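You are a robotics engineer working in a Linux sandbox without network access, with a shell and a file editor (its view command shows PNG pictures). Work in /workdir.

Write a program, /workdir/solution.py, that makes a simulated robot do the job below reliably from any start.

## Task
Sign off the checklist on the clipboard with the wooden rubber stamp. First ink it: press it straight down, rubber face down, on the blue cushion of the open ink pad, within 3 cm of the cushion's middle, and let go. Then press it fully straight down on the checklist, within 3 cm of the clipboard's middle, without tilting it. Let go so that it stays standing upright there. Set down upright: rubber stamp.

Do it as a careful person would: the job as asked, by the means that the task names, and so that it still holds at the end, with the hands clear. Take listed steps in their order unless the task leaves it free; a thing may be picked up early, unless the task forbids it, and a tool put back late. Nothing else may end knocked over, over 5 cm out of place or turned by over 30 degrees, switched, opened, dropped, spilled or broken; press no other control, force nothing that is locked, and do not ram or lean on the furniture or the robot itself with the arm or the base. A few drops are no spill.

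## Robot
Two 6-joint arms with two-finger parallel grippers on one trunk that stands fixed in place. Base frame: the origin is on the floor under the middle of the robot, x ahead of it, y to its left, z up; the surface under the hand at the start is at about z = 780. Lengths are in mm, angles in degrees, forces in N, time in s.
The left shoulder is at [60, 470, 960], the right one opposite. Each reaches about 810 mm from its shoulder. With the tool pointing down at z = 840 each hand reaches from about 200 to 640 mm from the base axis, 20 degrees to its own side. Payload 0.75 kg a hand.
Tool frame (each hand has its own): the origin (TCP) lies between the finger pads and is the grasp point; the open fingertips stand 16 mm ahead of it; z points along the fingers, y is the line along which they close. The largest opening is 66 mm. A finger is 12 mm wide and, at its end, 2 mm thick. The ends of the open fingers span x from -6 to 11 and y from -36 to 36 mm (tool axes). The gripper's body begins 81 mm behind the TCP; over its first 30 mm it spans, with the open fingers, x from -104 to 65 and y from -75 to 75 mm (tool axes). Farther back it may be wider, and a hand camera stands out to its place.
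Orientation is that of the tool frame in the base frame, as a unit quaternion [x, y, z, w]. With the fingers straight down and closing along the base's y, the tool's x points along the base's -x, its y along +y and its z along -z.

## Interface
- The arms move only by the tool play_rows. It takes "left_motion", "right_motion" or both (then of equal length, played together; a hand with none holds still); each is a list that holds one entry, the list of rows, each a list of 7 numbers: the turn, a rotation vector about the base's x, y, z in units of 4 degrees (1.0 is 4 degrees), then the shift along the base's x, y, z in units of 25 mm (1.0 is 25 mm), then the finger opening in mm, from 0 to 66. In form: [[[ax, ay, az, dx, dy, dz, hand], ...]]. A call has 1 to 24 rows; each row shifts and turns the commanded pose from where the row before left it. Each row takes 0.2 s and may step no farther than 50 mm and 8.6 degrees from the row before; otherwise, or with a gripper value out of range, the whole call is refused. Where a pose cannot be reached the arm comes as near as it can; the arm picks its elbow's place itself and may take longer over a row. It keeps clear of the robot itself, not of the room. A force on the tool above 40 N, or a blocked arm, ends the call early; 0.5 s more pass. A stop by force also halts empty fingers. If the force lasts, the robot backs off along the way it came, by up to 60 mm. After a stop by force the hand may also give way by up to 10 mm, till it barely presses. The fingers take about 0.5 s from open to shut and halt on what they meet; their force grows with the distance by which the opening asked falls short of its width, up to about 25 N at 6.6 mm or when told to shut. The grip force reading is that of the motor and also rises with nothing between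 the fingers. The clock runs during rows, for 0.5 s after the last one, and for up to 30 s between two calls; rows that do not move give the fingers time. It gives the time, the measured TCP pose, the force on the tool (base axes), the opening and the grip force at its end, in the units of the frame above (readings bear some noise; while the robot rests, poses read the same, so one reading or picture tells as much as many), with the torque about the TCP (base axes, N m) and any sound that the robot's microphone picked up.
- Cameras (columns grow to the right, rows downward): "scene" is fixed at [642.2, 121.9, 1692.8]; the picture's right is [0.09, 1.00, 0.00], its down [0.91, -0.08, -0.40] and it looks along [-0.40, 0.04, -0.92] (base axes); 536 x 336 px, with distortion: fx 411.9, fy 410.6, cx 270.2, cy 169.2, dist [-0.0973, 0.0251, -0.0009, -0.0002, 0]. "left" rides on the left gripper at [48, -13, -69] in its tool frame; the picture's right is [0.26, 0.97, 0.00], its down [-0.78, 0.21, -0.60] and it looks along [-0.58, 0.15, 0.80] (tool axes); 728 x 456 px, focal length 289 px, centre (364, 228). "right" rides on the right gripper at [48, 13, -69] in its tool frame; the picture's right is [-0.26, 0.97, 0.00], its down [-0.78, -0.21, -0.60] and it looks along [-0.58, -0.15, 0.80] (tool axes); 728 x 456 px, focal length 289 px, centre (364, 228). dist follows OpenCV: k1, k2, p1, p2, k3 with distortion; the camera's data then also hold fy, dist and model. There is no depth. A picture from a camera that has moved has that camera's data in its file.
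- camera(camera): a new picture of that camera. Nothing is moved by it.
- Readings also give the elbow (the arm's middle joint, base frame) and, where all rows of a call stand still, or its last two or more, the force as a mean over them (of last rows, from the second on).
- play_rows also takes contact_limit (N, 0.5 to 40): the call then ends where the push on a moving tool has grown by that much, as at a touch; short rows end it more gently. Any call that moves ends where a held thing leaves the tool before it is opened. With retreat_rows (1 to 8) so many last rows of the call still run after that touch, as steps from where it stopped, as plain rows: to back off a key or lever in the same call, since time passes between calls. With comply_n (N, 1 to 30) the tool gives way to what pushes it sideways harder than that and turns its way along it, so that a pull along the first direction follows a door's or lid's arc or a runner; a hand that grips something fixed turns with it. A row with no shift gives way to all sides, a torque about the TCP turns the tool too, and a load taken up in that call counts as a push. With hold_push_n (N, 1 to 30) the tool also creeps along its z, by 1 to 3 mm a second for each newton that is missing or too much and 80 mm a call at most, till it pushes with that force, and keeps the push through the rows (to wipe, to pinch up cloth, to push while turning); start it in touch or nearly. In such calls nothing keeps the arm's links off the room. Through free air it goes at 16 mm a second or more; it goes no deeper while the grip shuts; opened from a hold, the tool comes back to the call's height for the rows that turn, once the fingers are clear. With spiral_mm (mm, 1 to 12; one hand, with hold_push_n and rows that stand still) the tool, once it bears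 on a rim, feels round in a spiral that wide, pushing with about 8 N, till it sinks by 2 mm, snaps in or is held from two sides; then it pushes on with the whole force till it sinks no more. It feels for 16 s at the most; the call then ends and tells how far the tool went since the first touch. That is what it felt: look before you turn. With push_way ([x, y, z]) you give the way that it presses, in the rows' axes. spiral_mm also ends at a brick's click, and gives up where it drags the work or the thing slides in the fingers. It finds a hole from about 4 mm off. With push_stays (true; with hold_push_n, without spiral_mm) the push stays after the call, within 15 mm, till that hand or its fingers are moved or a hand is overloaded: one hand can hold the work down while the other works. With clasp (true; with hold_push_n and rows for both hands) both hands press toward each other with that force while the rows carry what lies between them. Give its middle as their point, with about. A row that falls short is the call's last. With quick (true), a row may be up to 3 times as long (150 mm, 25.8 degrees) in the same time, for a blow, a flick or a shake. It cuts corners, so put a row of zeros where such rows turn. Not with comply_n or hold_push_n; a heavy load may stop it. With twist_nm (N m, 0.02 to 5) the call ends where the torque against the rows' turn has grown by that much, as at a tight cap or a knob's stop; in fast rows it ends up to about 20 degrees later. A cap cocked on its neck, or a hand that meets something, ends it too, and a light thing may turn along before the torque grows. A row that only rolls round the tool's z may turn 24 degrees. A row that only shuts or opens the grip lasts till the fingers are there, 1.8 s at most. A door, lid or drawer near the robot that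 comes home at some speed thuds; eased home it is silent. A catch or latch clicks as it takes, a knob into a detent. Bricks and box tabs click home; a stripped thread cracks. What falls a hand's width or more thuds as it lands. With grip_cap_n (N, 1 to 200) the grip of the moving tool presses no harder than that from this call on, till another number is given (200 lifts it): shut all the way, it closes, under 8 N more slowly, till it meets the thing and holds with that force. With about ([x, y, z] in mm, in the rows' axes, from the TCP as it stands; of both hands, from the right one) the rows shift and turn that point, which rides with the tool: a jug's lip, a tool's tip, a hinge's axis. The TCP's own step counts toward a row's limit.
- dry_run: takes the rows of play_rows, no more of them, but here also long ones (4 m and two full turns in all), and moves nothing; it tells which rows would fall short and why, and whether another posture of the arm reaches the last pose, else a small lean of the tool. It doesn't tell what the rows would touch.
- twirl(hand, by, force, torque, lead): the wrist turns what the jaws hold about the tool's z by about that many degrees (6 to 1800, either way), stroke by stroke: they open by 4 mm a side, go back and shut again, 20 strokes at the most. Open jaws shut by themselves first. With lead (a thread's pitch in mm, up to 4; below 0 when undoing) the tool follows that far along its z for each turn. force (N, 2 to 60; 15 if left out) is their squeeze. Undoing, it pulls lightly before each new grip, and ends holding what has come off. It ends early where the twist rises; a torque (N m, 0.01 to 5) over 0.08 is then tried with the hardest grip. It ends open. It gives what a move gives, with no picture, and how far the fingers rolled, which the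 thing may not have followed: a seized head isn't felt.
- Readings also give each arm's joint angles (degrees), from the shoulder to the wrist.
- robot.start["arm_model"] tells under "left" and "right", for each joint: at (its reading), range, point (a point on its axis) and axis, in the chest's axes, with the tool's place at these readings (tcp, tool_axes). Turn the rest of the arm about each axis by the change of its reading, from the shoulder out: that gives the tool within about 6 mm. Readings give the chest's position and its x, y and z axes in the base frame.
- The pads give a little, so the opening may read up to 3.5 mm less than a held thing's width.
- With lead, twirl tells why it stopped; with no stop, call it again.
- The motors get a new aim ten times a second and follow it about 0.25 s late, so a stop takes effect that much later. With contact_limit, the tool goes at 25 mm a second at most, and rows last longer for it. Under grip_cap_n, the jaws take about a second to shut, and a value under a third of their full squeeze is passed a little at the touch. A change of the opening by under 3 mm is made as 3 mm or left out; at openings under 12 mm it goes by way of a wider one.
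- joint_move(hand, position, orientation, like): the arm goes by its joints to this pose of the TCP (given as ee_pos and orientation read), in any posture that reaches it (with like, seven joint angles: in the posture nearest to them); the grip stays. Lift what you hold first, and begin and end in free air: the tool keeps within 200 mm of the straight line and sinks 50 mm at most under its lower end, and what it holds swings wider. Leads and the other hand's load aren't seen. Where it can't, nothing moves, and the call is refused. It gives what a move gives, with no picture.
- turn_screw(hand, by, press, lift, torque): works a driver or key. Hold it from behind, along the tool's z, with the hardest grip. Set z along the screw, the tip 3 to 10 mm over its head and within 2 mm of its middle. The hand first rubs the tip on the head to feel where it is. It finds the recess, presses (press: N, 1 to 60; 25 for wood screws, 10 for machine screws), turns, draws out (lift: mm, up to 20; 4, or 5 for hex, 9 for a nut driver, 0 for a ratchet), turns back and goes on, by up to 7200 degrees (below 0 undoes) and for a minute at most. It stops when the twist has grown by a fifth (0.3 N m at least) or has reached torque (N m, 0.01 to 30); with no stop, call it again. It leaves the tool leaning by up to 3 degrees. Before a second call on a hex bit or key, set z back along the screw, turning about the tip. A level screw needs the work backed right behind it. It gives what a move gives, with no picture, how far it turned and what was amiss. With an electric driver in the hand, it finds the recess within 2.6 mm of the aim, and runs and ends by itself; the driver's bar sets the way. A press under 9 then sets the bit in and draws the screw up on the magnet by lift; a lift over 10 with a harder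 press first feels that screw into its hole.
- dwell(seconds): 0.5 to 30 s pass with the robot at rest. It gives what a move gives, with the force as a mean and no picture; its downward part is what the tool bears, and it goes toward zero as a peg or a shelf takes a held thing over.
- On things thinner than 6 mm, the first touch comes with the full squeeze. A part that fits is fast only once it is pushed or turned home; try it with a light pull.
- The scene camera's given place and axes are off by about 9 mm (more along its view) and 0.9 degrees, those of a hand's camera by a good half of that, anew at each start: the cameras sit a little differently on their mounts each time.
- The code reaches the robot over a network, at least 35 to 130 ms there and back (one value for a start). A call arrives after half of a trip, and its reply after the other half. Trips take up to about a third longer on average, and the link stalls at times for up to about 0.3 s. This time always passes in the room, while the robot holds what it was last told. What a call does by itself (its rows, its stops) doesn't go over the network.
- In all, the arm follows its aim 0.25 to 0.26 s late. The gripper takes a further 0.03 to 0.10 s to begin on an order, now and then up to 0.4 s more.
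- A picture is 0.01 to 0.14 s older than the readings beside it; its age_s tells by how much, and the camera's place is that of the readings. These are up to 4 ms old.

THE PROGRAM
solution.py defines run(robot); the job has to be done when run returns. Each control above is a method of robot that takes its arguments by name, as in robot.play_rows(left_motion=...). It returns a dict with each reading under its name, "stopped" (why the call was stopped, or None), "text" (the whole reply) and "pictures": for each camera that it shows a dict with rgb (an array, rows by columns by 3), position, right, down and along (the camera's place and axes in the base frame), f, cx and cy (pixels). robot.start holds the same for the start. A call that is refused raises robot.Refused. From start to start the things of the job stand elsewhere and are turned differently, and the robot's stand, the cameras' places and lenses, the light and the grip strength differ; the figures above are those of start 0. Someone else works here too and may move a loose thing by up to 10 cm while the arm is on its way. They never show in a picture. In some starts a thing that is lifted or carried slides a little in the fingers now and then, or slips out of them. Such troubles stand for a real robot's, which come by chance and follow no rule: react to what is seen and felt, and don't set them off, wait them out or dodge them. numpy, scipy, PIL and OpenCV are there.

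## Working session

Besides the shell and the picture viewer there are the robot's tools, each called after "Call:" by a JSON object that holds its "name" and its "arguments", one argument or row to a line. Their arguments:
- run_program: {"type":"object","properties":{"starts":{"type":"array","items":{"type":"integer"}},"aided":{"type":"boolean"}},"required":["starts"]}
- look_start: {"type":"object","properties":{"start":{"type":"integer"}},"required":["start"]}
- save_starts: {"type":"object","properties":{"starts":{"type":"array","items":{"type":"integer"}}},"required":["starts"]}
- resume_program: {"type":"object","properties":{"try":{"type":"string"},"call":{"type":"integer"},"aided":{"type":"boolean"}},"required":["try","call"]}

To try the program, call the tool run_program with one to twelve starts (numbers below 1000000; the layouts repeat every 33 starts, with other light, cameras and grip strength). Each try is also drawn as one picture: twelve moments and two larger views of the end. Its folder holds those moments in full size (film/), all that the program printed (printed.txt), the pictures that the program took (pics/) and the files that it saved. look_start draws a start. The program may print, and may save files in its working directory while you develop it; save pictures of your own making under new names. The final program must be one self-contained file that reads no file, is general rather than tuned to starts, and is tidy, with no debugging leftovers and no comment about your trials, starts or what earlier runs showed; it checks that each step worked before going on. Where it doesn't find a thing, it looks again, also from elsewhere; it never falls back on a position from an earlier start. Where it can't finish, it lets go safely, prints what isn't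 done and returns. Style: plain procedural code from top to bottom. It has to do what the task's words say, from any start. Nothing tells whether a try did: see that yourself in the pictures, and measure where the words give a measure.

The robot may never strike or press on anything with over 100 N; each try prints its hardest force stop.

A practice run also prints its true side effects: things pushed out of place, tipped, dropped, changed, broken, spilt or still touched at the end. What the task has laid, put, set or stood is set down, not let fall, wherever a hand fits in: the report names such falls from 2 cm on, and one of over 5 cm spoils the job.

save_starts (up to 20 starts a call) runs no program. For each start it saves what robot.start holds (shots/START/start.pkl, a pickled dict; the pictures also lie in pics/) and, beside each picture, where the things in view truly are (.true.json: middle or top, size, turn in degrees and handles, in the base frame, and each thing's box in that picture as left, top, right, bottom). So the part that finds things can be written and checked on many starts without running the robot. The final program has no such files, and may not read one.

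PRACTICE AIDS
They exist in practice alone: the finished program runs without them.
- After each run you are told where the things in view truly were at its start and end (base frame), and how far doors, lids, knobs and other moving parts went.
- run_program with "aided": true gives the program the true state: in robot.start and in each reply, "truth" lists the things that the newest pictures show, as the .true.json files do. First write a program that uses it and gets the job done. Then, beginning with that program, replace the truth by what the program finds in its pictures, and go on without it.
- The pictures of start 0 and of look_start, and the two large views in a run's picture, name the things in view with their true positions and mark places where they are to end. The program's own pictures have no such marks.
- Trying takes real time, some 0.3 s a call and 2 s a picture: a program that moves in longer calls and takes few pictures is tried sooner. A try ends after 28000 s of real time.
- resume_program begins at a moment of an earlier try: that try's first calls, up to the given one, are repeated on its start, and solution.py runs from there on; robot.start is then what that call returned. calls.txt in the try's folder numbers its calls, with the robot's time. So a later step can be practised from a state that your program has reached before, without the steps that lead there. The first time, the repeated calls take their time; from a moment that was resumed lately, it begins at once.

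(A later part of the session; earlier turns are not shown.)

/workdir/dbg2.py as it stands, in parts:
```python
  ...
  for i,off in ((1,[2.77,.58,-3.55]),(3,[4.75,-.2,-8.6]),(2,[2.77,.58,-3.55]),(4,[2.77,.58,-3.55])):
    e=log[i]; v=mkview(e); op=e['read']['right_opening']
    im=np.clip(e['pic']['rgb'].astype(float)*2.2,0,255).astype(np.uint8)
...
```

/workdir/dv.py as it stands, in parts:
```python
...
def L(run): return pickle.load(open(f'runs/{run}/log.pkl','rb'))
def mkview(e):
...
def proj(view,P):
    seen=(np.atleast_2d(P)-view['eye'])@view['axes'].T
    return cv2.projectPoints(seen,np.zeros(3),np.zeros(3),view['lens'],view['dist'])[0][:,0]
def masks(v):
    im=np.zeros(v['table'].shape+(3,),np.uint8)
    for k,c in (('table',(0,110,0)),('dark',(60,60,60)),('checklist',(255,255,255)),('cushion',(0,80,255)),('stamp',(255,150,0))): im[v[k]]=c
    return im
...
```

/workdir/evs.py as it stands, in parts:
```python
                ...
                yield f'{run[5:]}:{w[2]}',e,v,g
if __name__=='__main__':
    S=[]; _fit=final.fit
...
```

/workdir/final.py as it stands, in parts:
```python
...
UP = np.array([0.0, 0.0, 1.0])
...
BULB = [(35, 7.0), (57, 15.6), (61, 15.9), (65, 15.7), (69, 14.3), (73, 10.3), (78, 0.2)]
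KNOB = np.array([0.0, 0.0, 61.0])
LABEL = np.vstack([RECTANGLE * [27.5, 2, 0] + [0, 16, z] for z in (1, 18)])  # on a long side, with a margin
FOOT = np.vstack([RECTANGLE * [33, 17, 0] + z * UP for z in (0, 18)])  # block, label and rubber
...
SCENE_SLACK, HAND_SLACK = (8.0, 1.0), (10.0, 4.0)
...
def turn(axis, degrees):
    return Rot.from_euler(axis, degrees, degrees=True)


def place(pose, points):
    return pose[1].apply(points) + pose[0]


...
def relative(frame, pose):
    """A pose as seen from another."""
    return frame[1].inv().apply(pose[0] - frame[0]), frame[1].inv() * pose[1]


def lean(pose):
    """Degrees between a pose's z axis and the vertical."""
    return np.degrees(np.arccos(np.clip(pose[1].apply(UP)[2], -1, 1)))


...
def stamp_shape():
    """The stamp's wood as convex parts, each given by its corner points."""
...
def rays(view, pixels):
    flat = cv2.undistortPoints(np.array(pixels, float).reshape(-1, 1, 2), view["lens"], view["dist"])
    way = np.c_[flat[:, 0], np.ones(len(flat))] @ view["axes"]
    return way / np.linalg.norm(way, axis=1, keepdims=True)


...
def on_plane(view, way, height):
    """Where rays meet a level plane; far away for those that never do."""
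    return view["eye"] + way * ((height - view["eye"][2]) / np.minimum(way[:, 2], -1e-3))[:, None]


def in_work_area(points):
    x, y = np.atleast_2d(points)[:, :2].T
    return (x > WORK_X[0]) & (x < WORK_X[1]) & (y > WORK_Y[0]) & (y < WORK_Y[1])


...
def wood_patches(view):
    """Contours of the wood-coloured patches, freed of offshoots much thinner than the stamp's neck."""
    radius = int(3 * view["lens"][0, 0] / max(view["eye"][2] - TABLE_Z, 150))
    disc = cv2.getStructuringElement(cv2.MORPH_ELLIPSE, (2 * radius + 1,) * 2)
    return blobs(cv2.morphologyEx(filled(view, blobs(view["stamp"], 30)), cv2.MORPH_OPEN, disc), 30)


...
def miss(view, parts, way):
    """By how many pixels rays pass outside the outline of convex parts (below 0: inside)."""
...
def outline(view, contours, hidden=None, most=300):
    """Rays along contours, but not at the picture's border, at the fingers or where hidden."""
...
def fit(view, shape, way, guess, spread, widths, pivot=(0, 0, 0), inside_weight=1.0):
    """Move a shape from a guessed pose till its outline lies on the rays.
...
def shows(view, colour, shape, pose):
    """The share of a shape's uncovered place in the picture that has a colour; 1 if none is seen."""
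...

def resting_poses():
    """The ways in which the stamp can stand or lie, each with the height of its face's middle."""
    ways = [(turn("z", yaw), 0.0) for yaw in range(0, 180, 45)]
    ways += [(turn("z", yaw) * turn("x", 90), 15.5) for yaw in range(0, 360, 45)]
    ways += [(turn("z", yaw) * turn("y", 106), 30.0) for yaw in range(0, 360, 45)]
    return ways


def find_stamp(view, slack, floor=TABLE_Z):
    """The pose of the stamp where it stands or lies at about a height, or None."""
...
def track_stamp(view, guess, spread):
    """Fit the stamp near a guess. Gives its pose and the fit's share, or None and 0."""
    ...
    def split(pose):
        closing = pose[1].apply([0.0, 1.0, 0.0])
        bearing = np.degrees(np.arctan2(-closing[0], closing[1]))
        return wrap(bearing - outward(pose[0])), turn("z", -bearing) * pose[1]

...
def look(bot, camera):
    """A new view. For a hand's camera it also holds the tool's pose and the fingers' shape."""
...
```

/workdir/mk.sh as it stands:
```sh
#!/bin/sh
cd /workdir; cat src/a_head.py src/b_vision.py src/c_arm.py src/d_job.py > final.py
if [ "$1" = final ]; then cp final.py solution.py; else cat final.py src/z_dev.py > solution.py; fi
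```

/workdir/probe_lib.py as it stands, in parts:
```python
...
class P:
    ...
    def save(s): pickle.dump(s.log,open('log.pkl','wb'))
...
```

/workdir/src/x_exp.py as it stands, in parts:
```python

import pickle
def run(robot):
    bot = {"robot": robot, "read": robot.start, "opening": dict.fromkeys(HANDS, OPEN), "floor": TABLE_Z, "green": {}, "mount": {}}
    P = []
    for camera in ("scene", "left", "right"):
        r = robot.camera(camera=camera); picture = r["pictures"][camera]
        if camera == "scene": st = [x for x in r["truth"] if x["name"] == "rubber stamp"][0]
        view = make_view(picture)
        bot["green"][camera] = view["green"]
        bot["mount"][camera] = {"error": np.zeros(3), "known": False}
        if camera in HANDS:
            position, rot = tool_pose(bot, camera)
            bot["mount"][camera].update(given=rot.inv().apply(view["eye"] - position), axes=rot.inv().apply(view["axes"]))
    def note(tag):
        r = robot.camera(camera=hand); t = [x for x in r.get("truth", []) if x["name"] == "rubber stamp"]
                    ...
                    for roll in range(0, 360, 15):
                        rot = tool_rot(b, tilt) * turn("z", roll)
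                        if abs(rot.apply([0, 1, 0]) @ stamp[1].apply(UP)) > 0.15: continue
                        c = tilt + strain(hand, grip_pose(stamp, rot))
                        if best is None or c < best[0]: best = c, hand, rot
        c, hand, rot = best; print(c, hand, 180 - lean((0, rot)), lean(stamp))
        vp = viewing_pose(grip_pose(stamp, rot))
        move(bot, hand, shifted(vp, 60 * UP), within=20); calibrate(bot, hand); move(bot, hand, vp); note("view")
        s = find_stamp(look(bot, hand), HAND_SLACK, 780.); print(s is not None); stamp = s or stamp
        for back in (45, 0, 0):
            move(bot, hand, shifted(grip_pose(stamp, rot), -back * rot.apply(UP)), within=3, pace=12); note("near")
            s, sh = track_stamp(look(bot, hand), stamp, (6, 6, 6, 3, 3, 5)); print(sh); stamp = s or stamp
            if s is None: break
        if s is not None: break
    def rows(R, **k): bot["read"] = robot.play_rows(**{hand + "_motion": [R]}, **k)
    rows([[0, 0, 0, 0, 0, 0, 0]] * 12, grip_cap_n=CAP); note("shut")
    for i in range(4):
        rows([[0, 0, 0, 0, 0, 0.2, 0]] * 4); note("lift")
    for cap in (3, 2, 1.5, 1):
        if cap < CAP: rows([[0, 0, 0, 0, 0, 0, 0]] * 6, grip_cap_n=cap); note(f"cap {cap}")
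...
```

View /workdir/m.png

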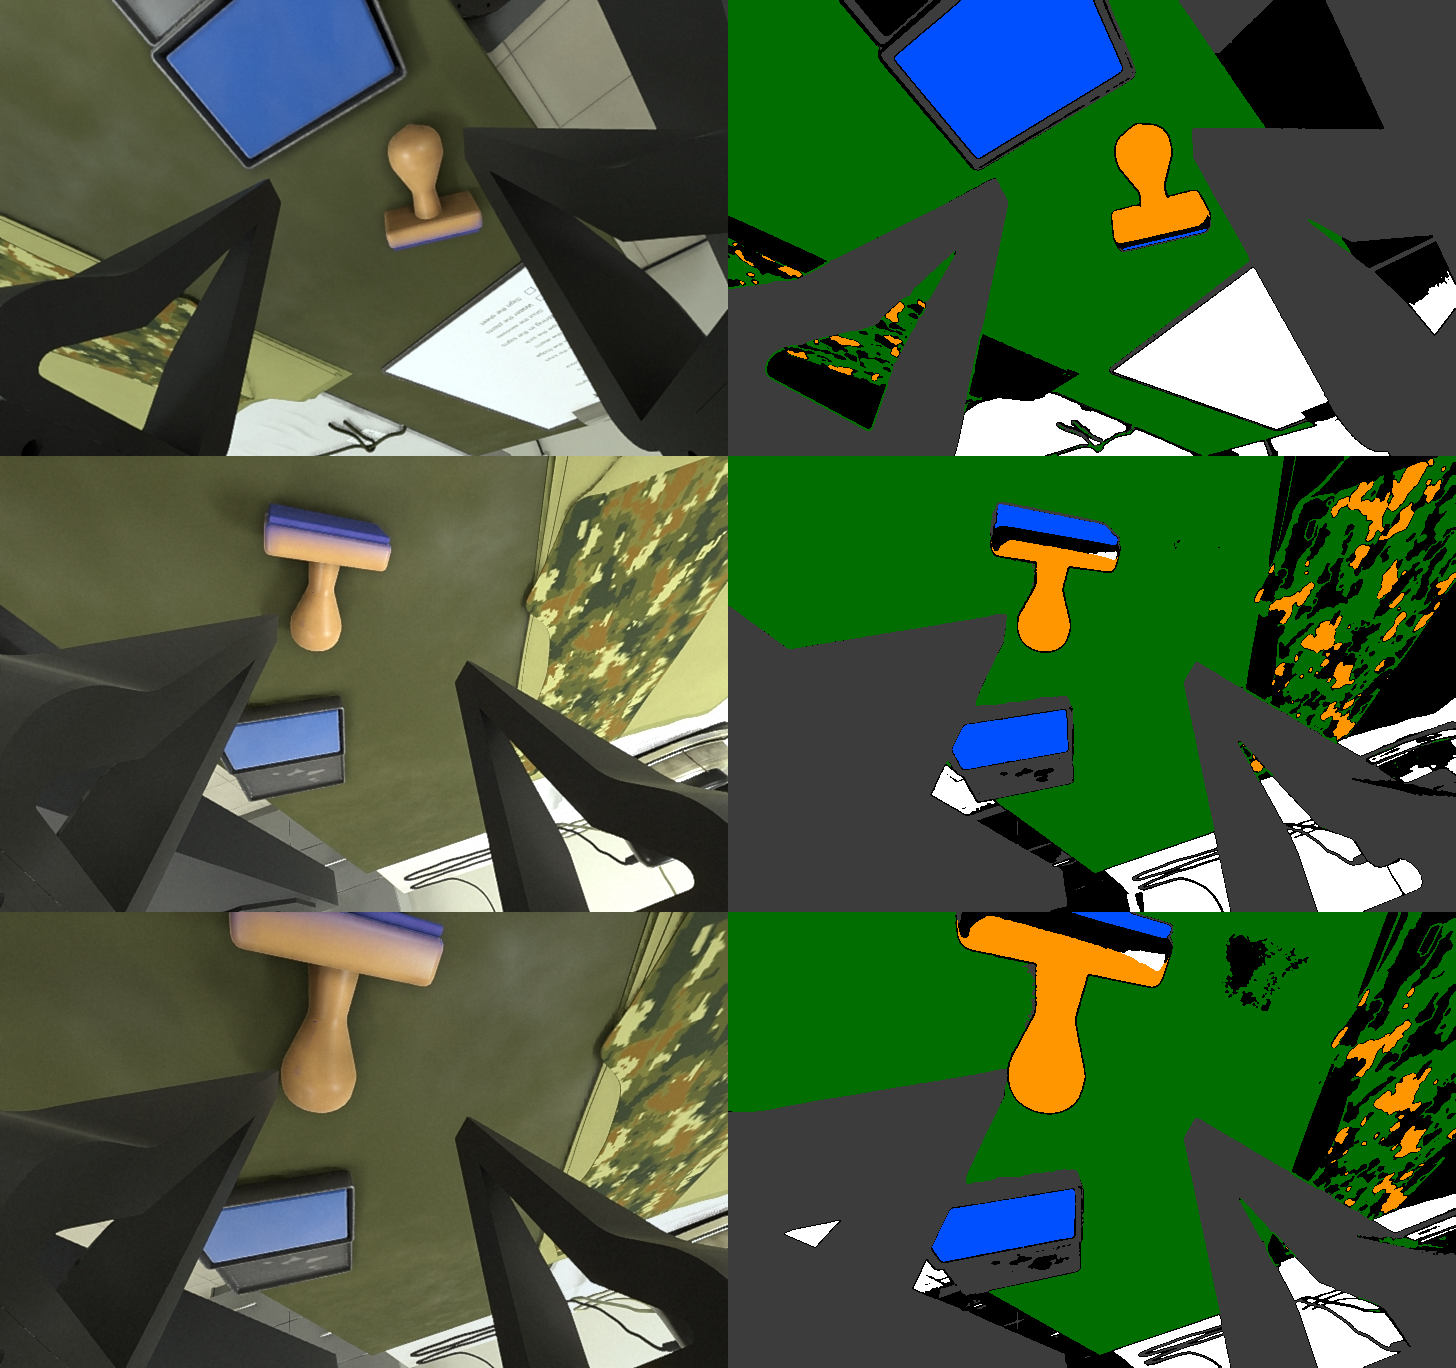

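```bash
cd /workdir && python3 - <<'E'
p='src/x_exp.py'; s=open(p).read()
s=s.replace('import pickle\n','''import pickle
def track_lying(view, guess, spread):
    shape = stamp_shape()
    parts = [place(guess, part) for part in shape]
    contours = [c for c in wood_patches(view) if np.median(miss(view, parts, rays(view, c))) < 40]
    way, pose = outline(view, contours), guess
    pose, share = fit(view, shape, way, pose, spread, (40, 20, 12, 6), KNOB, inside_weight=0.3)
    for widths in ((12, 6), (6, 3, 1.5)):
        unlabelled = way[miss(view, [place(pose, FOOT)], way) > 0]
        if len(unlabelled) < 30:
            return None, 0
        pose, share = fit(view, shape, unlabelled, pose, spread, widths, KNOB, inside_weight=0.5)
    return (pose, share) if share > 0.4 and shows(view, "stamp", shape[1:], pose) > 0.7 else (None, 0)
''')
s=s.replace('s = find_stamp(look(bot, hand), HAND_SLACK, 780.); print(s is not None); stamp = s or stamp','s, sh = track_lying(look(bot, hand), stamp, (20, 20, 10, 4, 4, 15)); print(sh); stamp = s or stamp')
s=s.replace('s, sh = track_stamp(look','s, sh = track_lying(look')
open(p,'w').write(s)
E
(cat final.py; echo; echo "CAP = 4"; cat src/x_exp.py) > solution.py
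```

```text
(no output)
```

Call:
{"name": "resume_program", "arguments": {
  "try": "021_start18",
  "call": 125,
  "aided": true
}}

```text
start 18: the program ran to its end; ended at 188 s after 46 calls; force stops 0; side effects: stamp tipped; stamp is still touched; picture: runs/022_start18/film.png
truly, at the start (base frame, mm): rubber stamp middle [461.0, 6.0, 819.0], turned -90.0 degrees; ink pad top [308.0, -88.0, 794.0], turned 163.0 degrees; clipboard middle [359.0, 313.0, 789.0], turned 11.0 degrees; uncut label strip middle [616.0, -758.0, 750.0], its own corners [[315.0, -685.0, 750.0], [307.0, -743.0, 750.0], [917.0, -831.0, 750.0], [925.0, -773.0, 750.0]], 100% lying open; looped cloth scrap middle [660.0, 287.0, 785.0]; bundle ticket middle [666.0, 320.0, 780.0], its own corners [[630.0, 335.0, 780.0], [641.0, 290.0, 780.0], [701.0, 304.0, 780.0], [691.0, 349.0, 780.0]], 100% lying open
truly, at the end (base frame, mm): rubber stamp middle [391.0, 24.0, 850.0], turned -34.0 degrees; ink pad top [308.0, -88.0, 794.0], turned 163.0 degrees; clipboard middle [359.0, 313.0, 789.0], turned 11.0 degrees; ink pad middle [297.0, -123.0, 788.0], turned 163.0 degrees; shirt back panel middle [640.0, -141.0, 783.0], its own corners [[544.0, 148.0, 783.0], [550.0, -424.0, 782.0], [588.0, -406.0, 784.0], [661.0, 20.0, 785.0]], 57% lying open; shirt back panel middle [723.0, -132.0, 782.0], its own corners [[534.0, 143.0, 782.0], [549.0, -411.0, 782.0], [896.0, -388.0, 782.0], [826.0, 63.0, 783.0]], 100% lying open; shirt back panel middle [726.0, -123.0, 780.0], its own corners [[529.0, 162.0, 780.0], [554.0, -423.0, 780.0], [904.0, -386.0, 780.0], [876.0, 163.0, 780.0]], 100% lying open; shirt back panel middle [729.0, -139.0, 781.0], its own corners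 [[542.0, 156.0, 781.0], [551.0, -442.0, 780.0], [905.0, -411.0, 780.0], [881.0, 142.0, 781.0]], 100% lying open; looped cloth scrap middle [660.0, 287.0, 785.0]; bundle ticket middle [666.0, 320.0, 780.0], its own corners [[630.0, 335.0, 780.0], [641.0, 290.0, 780.0], [701.0, 304.0, 780.0], [691.0, 349.0, 780.0]], 100% lying open
15.967204282501257 left 15.0 90.19498535814039
view [394.9, 44.8, 885.5] 66.1 0.0 ([389.0, 31.0, 796.0], 89)
1.0
near [366.0, 18.1, 847.0] 66.1 0.1 ([389.0, 31.0, 796.0], 89)
1.0
near [373.7, 8.1, 804.9] 66.1 0.1 ([389.0, 31.0, 796.0], 89)
1.0
near [374.6, 7.6, 805.0] 66.1 0.0 ([389.0, 31.0, 796.0], 89)
1.0
shut [377.1, 8.1, 804.0] 30.8 2.4 ([390.0, 30.0, 796.0], 89)
lift [374.2, 13.0, 803.6] 30.8 1.7 ([387.0, 35.0, 796.0], 89)
lift [374.7, 12.8, 819.7] 30.8 2.5 ([389.0, 33.0, 806.0], 72)
lift [375.3, 12.1, 839.7] 30.8 3.2 ([389.0, 29.0, 820.0], 52)
lift [375.2, 12.3, 859.1] 30.8 3.3 ([389.0, 29.0, 838.0], 50)
cap 3 [375.7, 11.7, 860.2] 30.8 3.2 ([389.0, 28.0, 839.0], 49)
cap 2 [375.9, 11.2, 861.2] 30.8 3.3 ([389.0, 28.0, 840.0], 49)
cap 1.5 [376.2, 10.9, 862.1] 30.8 2.8 ([389.0, 27.0, 841.0], 49)
cap 1 [376.4, 10.6, 863.2] 30.8 2.9 ([390.0, 27.0, 842.0], 49)
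jiggle [377.6, 8.5, 870.1] 30.8 3.4 ([391.0, 24.0, 849.0], 48)
jiggle [377.9, 8.0, 871.5] 30.8 2.9 ([391.0, 24.0, 850.0], 48)
```

```bash
cd /workdir && (cat final.py; echo; echo "CAP = 1"; cat src/x_exp.py) > solution.py
```

```text
(no output)
```

Call:
{"name": "resume_program", "arguments": {
  "try": "021_start18",
  "call": 125,
  "aided": true
}}

```text
start 18: the program ran to its end; ended at 182 s after 37 calls; force stops 0; side effects: stamp is still touched; picture: runs/023_start18/film.png
truly, at the start (base frame, mm): rubber stamp middle [461.0, 6.0, 819.0], turned -90.0 degrees; ink pad top [308.0, -88.0, 794.0], turned 163.0 degrees; clipboard middle [359.0, 313.0, 789.0], turned 11.0 degrees; uncut label strip middle [616.0, -758.0, 750.0], its own corners [[315.0, -685.0, 750.0], [307.0, -743.0, 750.0], [917.0, -831.0, 750.0], [925.0, -773.0, 750.0]], 100% lying open; looped cloth scrap middle [660.0, 287.0, 785.0]; bundle ticket middle [666.0, 320.0, 780.0], its own corners [[630.0, 335.0, 780.0], [641.0, 290.0, 780.0], [701.0, 304.0, 780.0], [691.0, 349.0, 780.0]], 100% lying open
truly, at the end (base frame, mm): rubber stamp middle [390.0, 14.0, 836.0], turned -46.0 degrees; ink pad top [308.0, -88.0, 794.0], turned 163.0 degrees; clipboard middle [359.0, 313.0, 789.0], turned 11.0 degrees; ink pad middle [297.0, -123.0, 788.0], turned 163.0 degrees; shirt back panel middle [640.0, -141.0, 783.0], its own corners [[544.0, 148.0, 783.0], [550.0, -424.0, 782.0], [588.0, -406.0, 784.0], [661.0, 20.0, 785.0]], 57% lying open; shirt back panel middle [723.0, -132.0, 782.0], its own corners [[534.0, 143.0, 782.0], [549.0, -411.0, 782.0], [896.0, -388.0, 782.0], [826.0, 63.0, 783.0]], 100% lying open; shirt back panel middle [726.0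, -123.0, 780.0], its own corners [[529.0, 162.0, 780.0], [554.0, -423.0, 780.0], [904.0, -386.0, 780.0], [876.0, 163.0, 780.0]], 100% lying open; shirt back panel middle [729.0, -139.0, 781.0], its own corners [[542.0, 156.0, 781.0], [551.0, -442.0, 780.0], [905.0, -411.0, 780.0], [881.0, 142.0, 781.0]], 100% lying open; looped cloth scrap middle [660.0, 287.0, 785.0]; bundle ticket middle [666.0, 320.0, 780.0], its own corners [[630.0, 335.0, 780.0], [641.0, 290.0, 780.0], [701.0, 304.0, 780.0], [691.0, 349.0, 780.0]], 100% lying open
15.974344890058578 left 15.0 90.20031775765166
view [395.1, 44.6, 886.4] 66.1 0.1 ([389.0, 31.0, 796.0], 89)
1.0
near [367.0, 18.6, 850.7] 66.1 0.1 ([389.0, 31.0, 796.0], 89)
1.0
near [374.2, 7.6, 805.0] 66.1 0.3 ([389.0, 31.0, 796.0], 89)
1.0
near [375.3, 7.1, 805.0] 66.1 0.2 ([389.0, 31.0, 796.0], 89)
0.9925373134328358
shut [376.7, 6.3, 804.1] 57.8 1.4 ([389.0, 31.0, 796.0], 89)
lift [373.1, 11.1, 802.8] 44.1 0.2 ([389.0, 31.0, 796.0], 89)
lift [371.8, 13.0, 817.6] 30.4 11.8 ([387.0, 32.0, 804.0], 89)
lift [373.2, 11.4, 836.9] 30.8 3.5 ([389.0, 27.0, 812.0], 60)
lift [373.6, 11.1, 857.6] 30.8 2.4 ([388.0, 18.0, 826.0], 30)
jiggle [375.2, 8.8, 867.2] 30.8 3.5 ([389.0, 15.0, 835.0], 30)
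jiggle [375.4, 8.1, 868.1] 30.8 2.6 ([390.0, 14.0, 836.0], 30)
```

```bash
cd /workdir && cat > fallen.py <<'E'
from dv import *
import glob
def cases():
    out=[]
    for r in sorted(glob.glob('runs/016_*')+glob.glob('runs/017_*')+glob.glob('runs/02[4-9]_*')+glob.glob('runs/03*')):
        try: P=L(r[5:])
        except Exception: continue
        seen=set()
        for i,e in enumerate(P):
            t=e['truth'].get('rubber stamp')
            if t and t['tilt']>30 and t['centre'][2]<825 and e['read']['left_opening']>60 and e['read']['right_opening']>60:
                key=(e['tag'],tuple(t['centre']),None if e['tag']=='scene' else i)
                if key in seen: continue
                seen.add(key); out.append((r[5:],i,e,t))
    return out
if __name__=='__main__':
    ims=[]
    for r,i,e,t in cases():
        if e['tag']!='scene': continue
        v=mkview(e); u=proj(v,np.array(t['centre']))[0].astype(int)
        cut=lambda im: cv2.resize(im[u[1]-30:u[1]+30,u[0]-30:u[0]+30],(240,240),interpolation=cv2.INTER_NEAREST)
        s=find_stamp(v,SCENE_SLACK,780.)
        print(r,i,t['centre'],t['yaw'],t['tilt'],None if s is None else (place(s,[0,0,39]).round(),round(lean(s))))
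        ims.append(np.hstack([cut(e['pic']['rgb']),cut(masks(v))]))
    while len(ims)%3: ims.append(ims[0]*0)
    Image.fromarray(np.vstack([np.hstack(ims[i:i+3]) for i in range(0,len(ims),3)])).save('m.png')
E
python3 fallen.py; python3 -c "
from fallen import *
import collections
c=cases(); print(collections.Counter((r,e['tag']) for r,i,e,t in c)); print(c[0][3])"
```

```text
016_start12 7 [453.0, -386.0, 796.0] -76.0 89 None
016_start13 6 [395.0, -171.0, 796.0] -78.0 89 (array([ 396., -166.,  797.]), 90)
016_start17 6 [574.0, 95.0, 805.0] 37.0 109 None
016_start18 6 [363.0, -24.0, 796.0] -76.0 89 (array([364., -24., 795.]), 90)
016_start23 6 [440.0, 150.0, 796.0] -15.0 89 None
016_start3 6 [473.0, -142.0, 796.0] -58.0 89 (array([ 472., -135.,  798.]), 106)
016_start9 6 [340.0, 61.0, 796.0] -118.0 89 (array([339.,  68., 795.]), 90)
017_start12 18 [467.0, -77.0, 797.0] -66.0 94 (array([470., -75., 818.]), 0)
017_start13 6 [435.0, -126.0, 802.0] 64.0 108 (array([ 434., -122.,  801.]), 106)
017_start17 8 [488.0, -50.0, 805.0] -145.0 104 None
017_start18 20 [301.0, 15.0, 796.0] -29.0 89 (array([300.,  14., 795.]), 90)
Counter({('017_start12', 'right'): 6, ('016_start12', 'left'): 5, ('016_start12', 'right'): 5, ('017_start17', 'left'): 5, ('017_start17', 'right'): 5, ('016_start17', 'left'): 4, ('016_start12', 'scene'): 1, ('016_start13', 'scene'): 1, ('016_start17', 'scene'): 1, ('016_start18', 'scene'): 1, ('016_start23', 'scene'): 1, ('016_start23', 'left'): 1, ('016_start3', 'scene'): 1, ('016_start9', 'scene'): 1, ('017_start12', 'scene'): 1, ('017_start13', 'scene'): 1, ('017_start17', 'scene'): 1, ('017_start18', 'scene'): 1})
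{'name': 'rubber stamp', 'centre': [453.0, -386.0, 796.0], 'size': [62.0, 32.0, 78.0], 'yaw': -76.0, 'tilt': 89, 'foot_top_z': [779.0, 812.0], 'handles': [[474.0, -381.0, 796.0]]}
```

View /workdir/m.png

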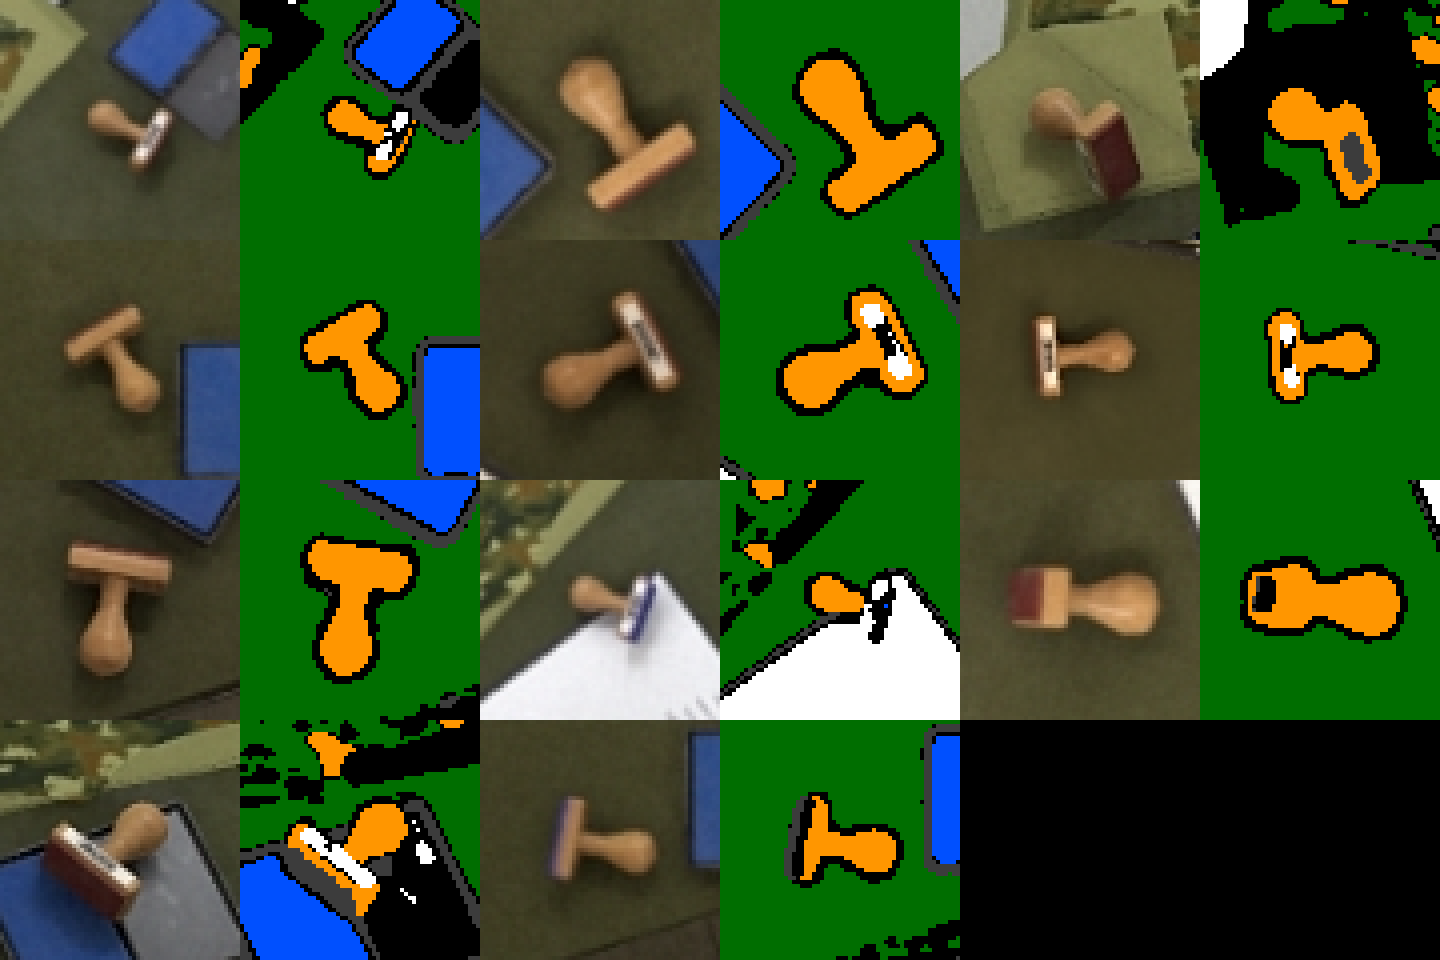

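```bash
cd /workdir && cp final.py final_019.py && python3 - <<'E'
p='src/b_vision.py'; s=open(p).read()
a=s.index('def resting_poses():')
s=s[:a]+'''def has_fallen(stamp):
    return lean(stamp) > 70


def track_stamp(view, guess, spread):
    """Fit the stamp near a guess. Gives its pose and the fit's share, or None and 0.

    The label is left out, and so is all the foot of a fallen stamp, as it shows rubber and ink.
    """
    shape = stamp_shape()
    parts = [place(guess, part) for part in shape]
    contours = [c for c in wood_patches(view) if np.median(miss(view, parts, rays(view, c))) < 15]
    way, pose = outline(view, contours), guess
    for widths in ((12, 6), (6, 3, 1.5)):
        facing = np.sign(relative(pose, (view["eye"], pose[1]))[0][1])
        left_out = FOOT if has_fallen(guess) else LABEL * [1, facing, 1]
        plain = way[miss(view, [place(pose, left_out)], way) > 0]
        if len(plain) < 25:
            return None, 0
        pose, share = fit(view, shape, plain, pose, spread, widths, KNOB, inside_weight=0.5)
    wooden = shape[1:] if has_fallen(guess) else shape
    return (pose, share) if share > 0.4 and shows(view, "stamp", wooden, pose) > 0.7 else (None, 0)


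def stamp_patches(view, floor):
    """For each patch that may be the stamp: the ray through its middle, and those along its outline."""
    patches = []
    for contour in wood_patches(view):
        moments = cv2.moments(contour)
        sight = rays(view, [[moments["m10"] / moments["m00"], moments["m01"] / moments["m00"]]])
        spot = on_plane(view, sight, floor + MIDDLE[2])[0]
        area = moments["m00"] * (np.linalg.norm(spot - view["eye"]) / view["lens"][0, 0]) ** 2
        left, top, wide, high = cv2.boundingRect(contour)
        lit = view["lit wood"][top:top + high, left:left + wide].sum() / moments["m00"]
        way = outline(view, [contour])
        if in_work_area(spot)[0] and 900 < area < 12000 and lit > 0.2 and len(way) > 25:
            patches.append((sight, way))
    return patches


def find_stamp(view, slack, floor):
    """The pose of the stamp where it stands or lies at about a height, or None."""
    shape, spread = stamp_shape(), (30, 30, slack[0], slack[1], slack[1], 30)
    standing = [(turn("z", yaw), MIDDLE[2]) for yaw in range(0, 180, 45)]
    lying = [(turn("z", yaw) * rest, height) for yaw in range(0, 360, 45)
             for rest, height in ((turn("x", 90), 15.5), (turn("y", 106), 20.5))]
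    patches, best, best_share = stamp_patches(view, floor), None, 0.5
    for rest, height in standing + lying:
        for sight, way in patches:
            guess = (on_plane(view, sight, floor + height)[0] - rest.apply(MIDDLE), rest)
            if has_fallen(guess) and best_share > 0.7 and not has_fallen(best):
                return best
            pose, share = fit(view, shape, way, guess, spread, (12, 6, 3, 1.5), MIDDLE)
            if has_fallen(guess):
                pose, share = track_stamp(view, pose, spread)
                credible = share > 0.8
            else:
                credible = shows(view, "stamp", shape, pose) > 0.75
            if credible and share > best_share and abs(pose[0][2] - guess[0][2]) < 4 * slack[0]:
                best, best_share = pose, share
    return best
'''
open(p,'w').write(s)
p='src/a_head.py'; s=open(p).read()
s=s.replace('KNOB = np.array([0.0, 0.0, 61.0])\n','MIDDLE, KNOB = 35.0 * UP, 61.0 * UP\n')
open(p,'w').write(s)
E
./mk.sh && cat > evfall.py <<'E'
from fallen import *
from multiprocessing import Pool
def one(c):
    r,i,e,t=c; v=mkview(e)
    u=proj(v,np.array(t['centre']))[0]
    s=find_stamp(v,SCENE_SLACK if e['tag']=='scene' else HAND_SLACK,780.)
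    d=np.array(t['handles'][0])-t['centre']
    return f"{r} {i} {e['tag']} px {u.round()} tilt {t['tilt']} "+('None' if s is None else f"err {(place(s,KNOB)-t['handles'][0]).round()} lean {lean(s):.0f} dir {np.degrees(np.arccos(s[1].apply(UP)@d/np.linalg.norm(d))):.0f}")
with Pool() as p: print('\n'.join(p.map(one,cases())))
E
nproc; time python3 evfall.py
```

```text
2
016_start12 7 scene px [290. 111.] tilt 89 None
016_start12 8 left px [-715.  -20.] tilt 89 None
016_start12 9 left px [-381.   53.] tilt 89 None
016_start12 10 left px [-107.  121.] tilt 89 None
016_start12 11 left px [-469.  -69.] tilt 89 None
016_start12 12 left px [-781. -210.] tilt 89 None
016_start12 13 right px [473. 186.] tilt 89 None
016_start12 14 right px [322. 221.] tilt 89 None
016_start12 15 right px [190. 259.] tilt 89 None
016_start12 16 right px [220. 178.] tilt 89 err [-14.  17.  -7.] lean 101 dir 14
016_start12 17 right px [399.  96.] tilt 89 err [ 0. 18.  5.] lean 86 dir 4
016_start13 6 scene px [244. 263.] tilt 89 err [1. 4. 1.] lean 90 dir 2
016_start17 6 scene px [275.  87.] tilt 109 None
016_start17 7 left px [ 14. 223.] tilt 109 None
016_start17 8 left px [182. 251.] tilt 109 None
016_start17 9 left px [325. 284.] tilt 109 None
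016_start17 10 left px [241. 214.] tilt 109 None
016_start18 6 scene px [231. 147.] tilt 89 err [ 0. -0. -1.] lean 90 dir 1
016_start23 6 scene px [283. 168.] tilt 89 err [-1.  0. -2.] lean 90 dir 0
016_start23 7 left px [ 17. 138.] tilt 89 err [ -4.  19. -13.] lean 88 dir 2
016_start3 6 scene px [278. 182.] tilt 89 err [-3.  6. -1.] lean 90 dir 0
016_start9 6 scene px [307. 173.] tilt 89 err [-2.  8. -3.] lean 90 dir 0
017_start12 18 scene px [232. 168.] tilt 94 err [-17.  -7.  44.] lean 0 dir 92
017_start12 19 right px [367. 101.] tilt 94 err [-2.  4.  8.] lean 101 dir 9
017_start12 21 right px [364. 105.] tilt 94 None
017_start12 23 right px [370. 128.] tilt 94 err [-6.  8.  0.] lean 91 dir 3
017_start12 25 right px [366. 121.] tilt 94 None
017_start12 27 right px [367. 121.] tilt 94 err [-6.  6.  7.] lean 106 dir 15
017_start12 29 right px [369. 122.] tilt 94 err [-6.  7.  3.] lean 91 dir 3
017_start13 6 scene px [270. 272.] tilt 108 err [-0.  4. -1.] lean 106 dir 1
017_start17 8 scene px [341. 108.] tilt 104 None
017_start17 9 left px [-183.  130.] tilt 104 None
017_start17 10 left px [ 42. 175.] tilt 104 None
017_start17 11 left px [223. 221.] tilt 104 None
017_start17 12 left px [ 84. 107.] tilt 104 None
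017_start17 13 left px [-166.    8.] tilt 104 None
017_start17 14 right px [791. 153.] tilt 104 None
017_start17 15 right px [587. 191.] tilt 104 None
017_start17 16 right px [424. 232.] tilt 104 None
017_start17 17 right px [528. 133.] tilt 104 err [-7. -2. 10.] lean 104 dir 2
017_start17 18 right px [754.  41.] tilt 104 err [-12.   1.  -5.] lean 109 dir 50
017_start18 20 scene px [224. 170.] tilt 89 err [-1. -1. -2.] lean 90 dir 0
real	0m32.211s
user	0m52.406s
sys	0m0.360s
```

```bash
cd /workdir && python3 - <<'E'
from dv import *
ims=[]
for r,i in (('016_start12',14),('016_start17',9),('017_start12',21),('017_start17',16)):
    e=L(r)[i]; v=mkview(e); t=e['truth']['rubber stamp']; u=proj(v,np.array(t['centre']))[0].astype(int)
    cut=lambda im: cv2.resize(im[max(u[1]-76,0):u[1]+76,u[0]-121:u[0]+121],(728,456),interpolation=cv2.INTER_NEAREST)
    ims+=[cut(e['pic']['rgb']),cut(masks(v))]
    print(r,i,[ (len(w),) for s,w in stamp_patches(v,780.)], [round(cv2.contourArea(c)) for c in wood_patches(v)])
ims=[cv2.resize(i,(546,342)) for i in ims]
Image.fromarray(np.vstack([np.hstack(ims[i:i+2]) for i in range(0,len(ims),2)])).save('m.png')
E
```

```text
016_start12 14 [] [276, 2373, 72, 230, 86, 60, 54, 165, 62, 62, 34, 280, 96, 88, 546, 110]
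016_start17 9 [(134,)] [40, 59, 192, 1006, 124]
017_start12 21 [] [44, 90, 44, 74, 92, 92, 166, 44, 358, 150, 460, 178, 172, 187, 1825]
017_start17 16 [(99,), (78,)] [72, 258, 35, 43, 43, 118, 180, 42, 77, 202, 66, 153, 30, 108, 511, 172]
```

View /workdir/m.png

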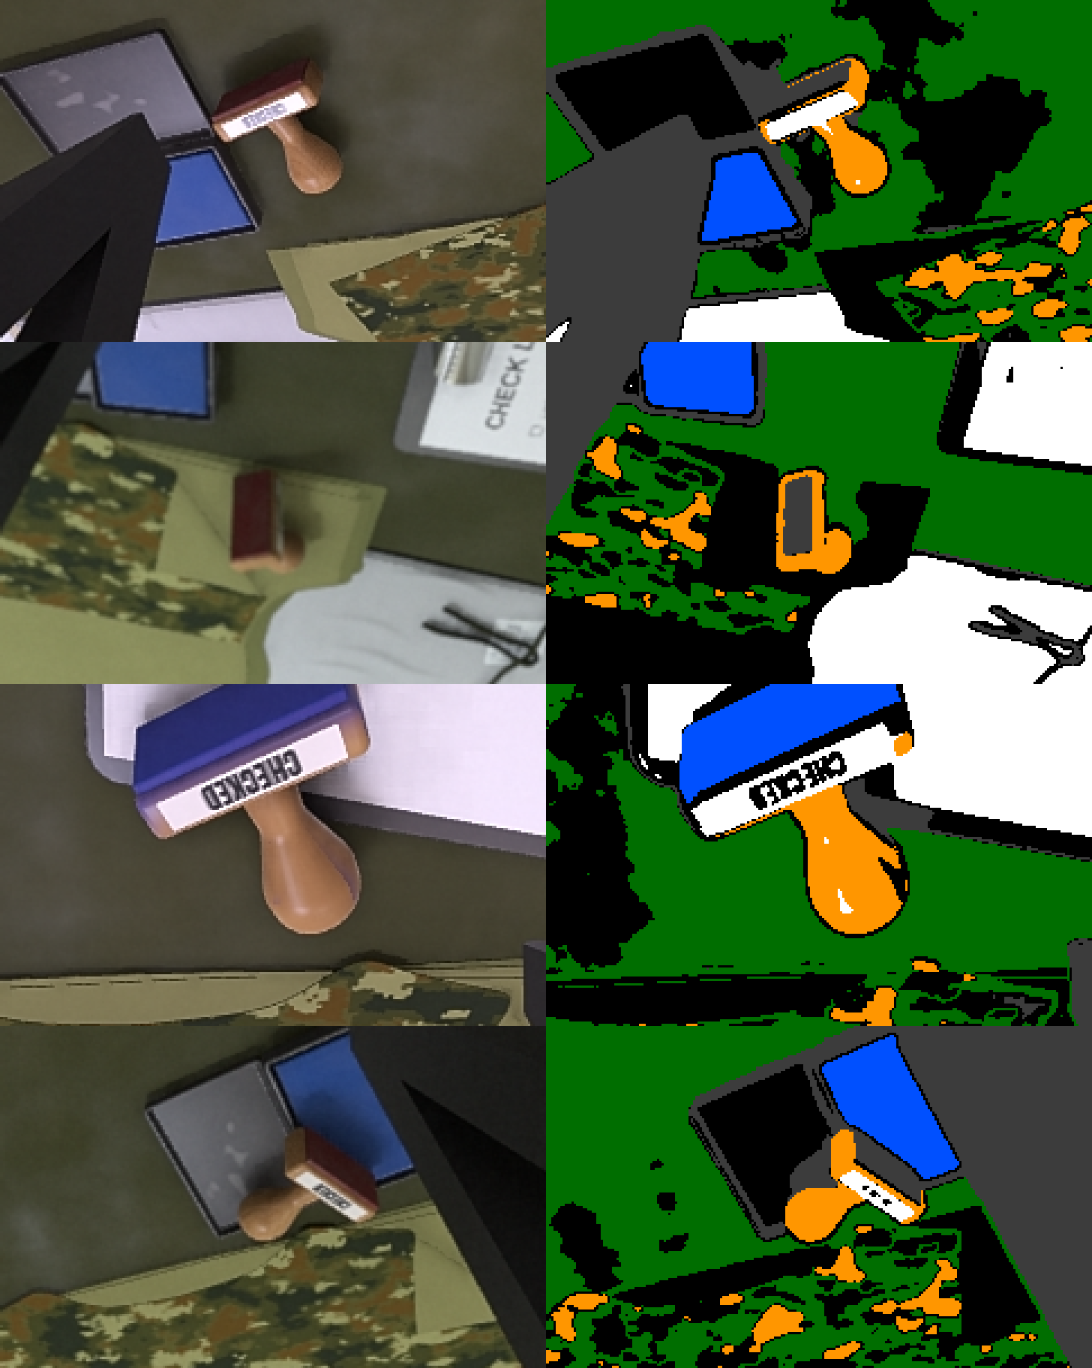

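```bash
cd /workdir && cat > areas.py <<'E'
from dv import *
import glob,re
from multiprocessing import Pool
import final_019 as old
def one(r):
    P=L(r[5:]); tr=open(r+'/trace.txt').read().splitlines(); out=[]
    for k,l in enumerate(tr):
        m=re.search(r'PIC (\d+) (\w+)',l)
        if m and k+1<len(tr) and 'find_stamp' in tr[k+1]:
            e=P[int(m[1])]; v=mkview(e); sl=SCENE_SLACK if e['tag']=='scene' else HAND_SLACK
            mm=re.search(r'\[(.*?)\]',tr[k+1].split('find_stamp')[1])
            if not mm: out.append((r,int(m[1]),e['tag'],None,None,None)); continue
            p=np.array(eval(mm[0])); u=proj(v,p+[0,0,35])[0]
            cs=wood_patches(v); c=min(cs,key=lambda c:np.linalg.norm(c.mean(0)-u))
            d=np.linalg.norm(p+[0,0,35]-v['eye'])/v['lens'][0,0]
            out.append((r,int(m[1]),e['tag'],cv2.contourArea(c)*d*d,p,None))
    return out
if __name__=='__main__':
    with Pool() as p: R=sum(p.map(one,sorted(glob.glob('runs/01[345]_*'))),[])
    pickle.dump(R,open('areas.pkl','wb'))
    for tag in ('scene','left','right'):
        a=sorted(x[3] for x in R if x[2]==tag and x[3]); print(tag,len(a),np.round(a[:8]),np.round(a[-3:]),'none:',[(x[0],x[1]) for x in R if x[2]==tag and not x[3]])
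E
time python3 areas.py
```

```text
scene 152 [1059. 1059. 1079. 1100. 1166. 1188. 1219. 1219.] [2185. 2223. 2226.] none: []
left 33 [2158. 2270. 2374. 2393. 2408. 2443. 2478. 2536.] [3076. 3105. 3268.] none: []
right 47 [1996. 2004. 2182. 2184. 2194. 2343. 2346. 2351.] [2931. 3084. 3200.] none: []
real	0m4.323s
user	0m6.157s
sys	0m1.019s
```

```bash
cd /workdir && python3 - <<'E'
p='src/b_vision.py'; s=open(p).read()
s=s.replace('''"""For each patch that may be the stamp: the ray through its middle, and those along its outline."""''','''"""For each patch that may be the stamp: its area, the ray to its middle and those along its outline."""''')
s=s.replace('900 < area < 12000','500 < area < 12000').replace('patches.append((sight, way))','patches.append((area, sight, way))').replace('for sight, way in patches:','for area, sight, way in patches:')
s=s.replace('credible = shows(view, "stamp", shape, pose) > 0.75','credible = area > 900 and shows(view, "stamp", shape, pose) > 0.75')
open(p,'w').write(s)
E
./mk.sh; sed -i 's/return f"{r} {i}/if not (0<u[0]<728 and 0<u[1]<456): return ""\n    return f"{r} {i}/; s/print(.\\n..join(p.map(one,cases())))/print("\\n".join(filter(None,p.map(one,cases()))))/' evfall.py; time python3 evfall.py
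```

```text
016_start12 7 scene px [290. 111.] tilt 89 None
016_start12 13 right px [473. 186.] tilt 89 None
016_start12 14 right px [322. 221.] tilt 89 err [-16.  17.  -6.] lean 88 dir 2
016_start12 15 right px [190. 259.] tilt 89 None
016_start12 16 right px [220. 178.] tilt 89 err [-14.  17.  -7.] lean 101 dir 14
016_start12 17 right px [399.  96.] tilt 89 err [ 0. 18.  5.] lean 86 dir 4
016_start13 6 scene px [244. 263.] tilt 89 err [1. 4. 1.] lean 90 dir 2
016_start17 6 scene px [275.  87.] tilt 109 None
016_start17 7 left px [ 14. 223.] tilt 109 None
016_start17 8 left px [182. 251.] tilt 109 None
016_start17 9 left px [325. 284.] tilt 109 None
016_start17 10 left px [241. 214.] tilt 109 None
016_start18 6 scene px [231. 147.] tilt 89 err [ 0. -0. -1.] lean 90 dir 1
016_start23 6 scene px [283. 168.] tilt 89 err [-1.  0. -2.] lean 90 dir 0
016_start23 7 left px [ 17. 138.] tilt 89 err [ -4.  19. -13.] lean 88 dir 2
016_start3 6 scene px [278. 182.] tilt 89 err [-3.  6. -1.] lean 90 dir 0
016_start9 6 scene px [307. 173.] tilt 89 err [-2.  8. -3.] lean 90 dir 0
017_start12 18 scene px [232. 168.] tilt 94 err [-17.  -7.  44.] lean 0 dir 92
017_start12 19 right px [367. 101.] tilt 94 err [-2.  4.  8.] lean 101 dir 9
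017_start12 21 right px [364. 105.] tilt 94 err [-7.  3. -2.] lean 92 dir 2
017_start12 23 right px [370. 128.] tilt 94 err [-6.  8.  0.] lean 91 dir 3
017_start12 25 right px [366. 121.] tilt 94 None
017_start12 27 right px [367. 121.] tilt 94 err [-6.  6.  7.] lean 106 dir 15
017_start12 29 right px [369. 122.] tilt 94 err [-6.  7.  3.] lean 91 dir 3
017_start13 6 scene px [270. 272.] tilt 108 err [-0.  4. -1.] lean 106 dir 1
017_start17 8 scene px [341. 108.] tilt 104 None
017_start17 10 left px [ 42. 175.] tilt 104 None
017_start17 11 left px [223. 221.] tilt 104 None
017_start17 12 left px [ 84. 107.] tilt 104 None
017_start17 15 right px [587. 191.] tilt 104 None
017_start17 16 right px [424. 232.] tilt 104 None
017_start17 17 right px [528. 133.] tilt 104 err [-7. -2. 10.] lean 104 dir 2
017_start18 20 scene px [224. 170.] tilt 89 err [-1. -1. -2.] lean 90 dir 0
real	1m12.654s
user	2m2.575s
sys	0m0.500s
```

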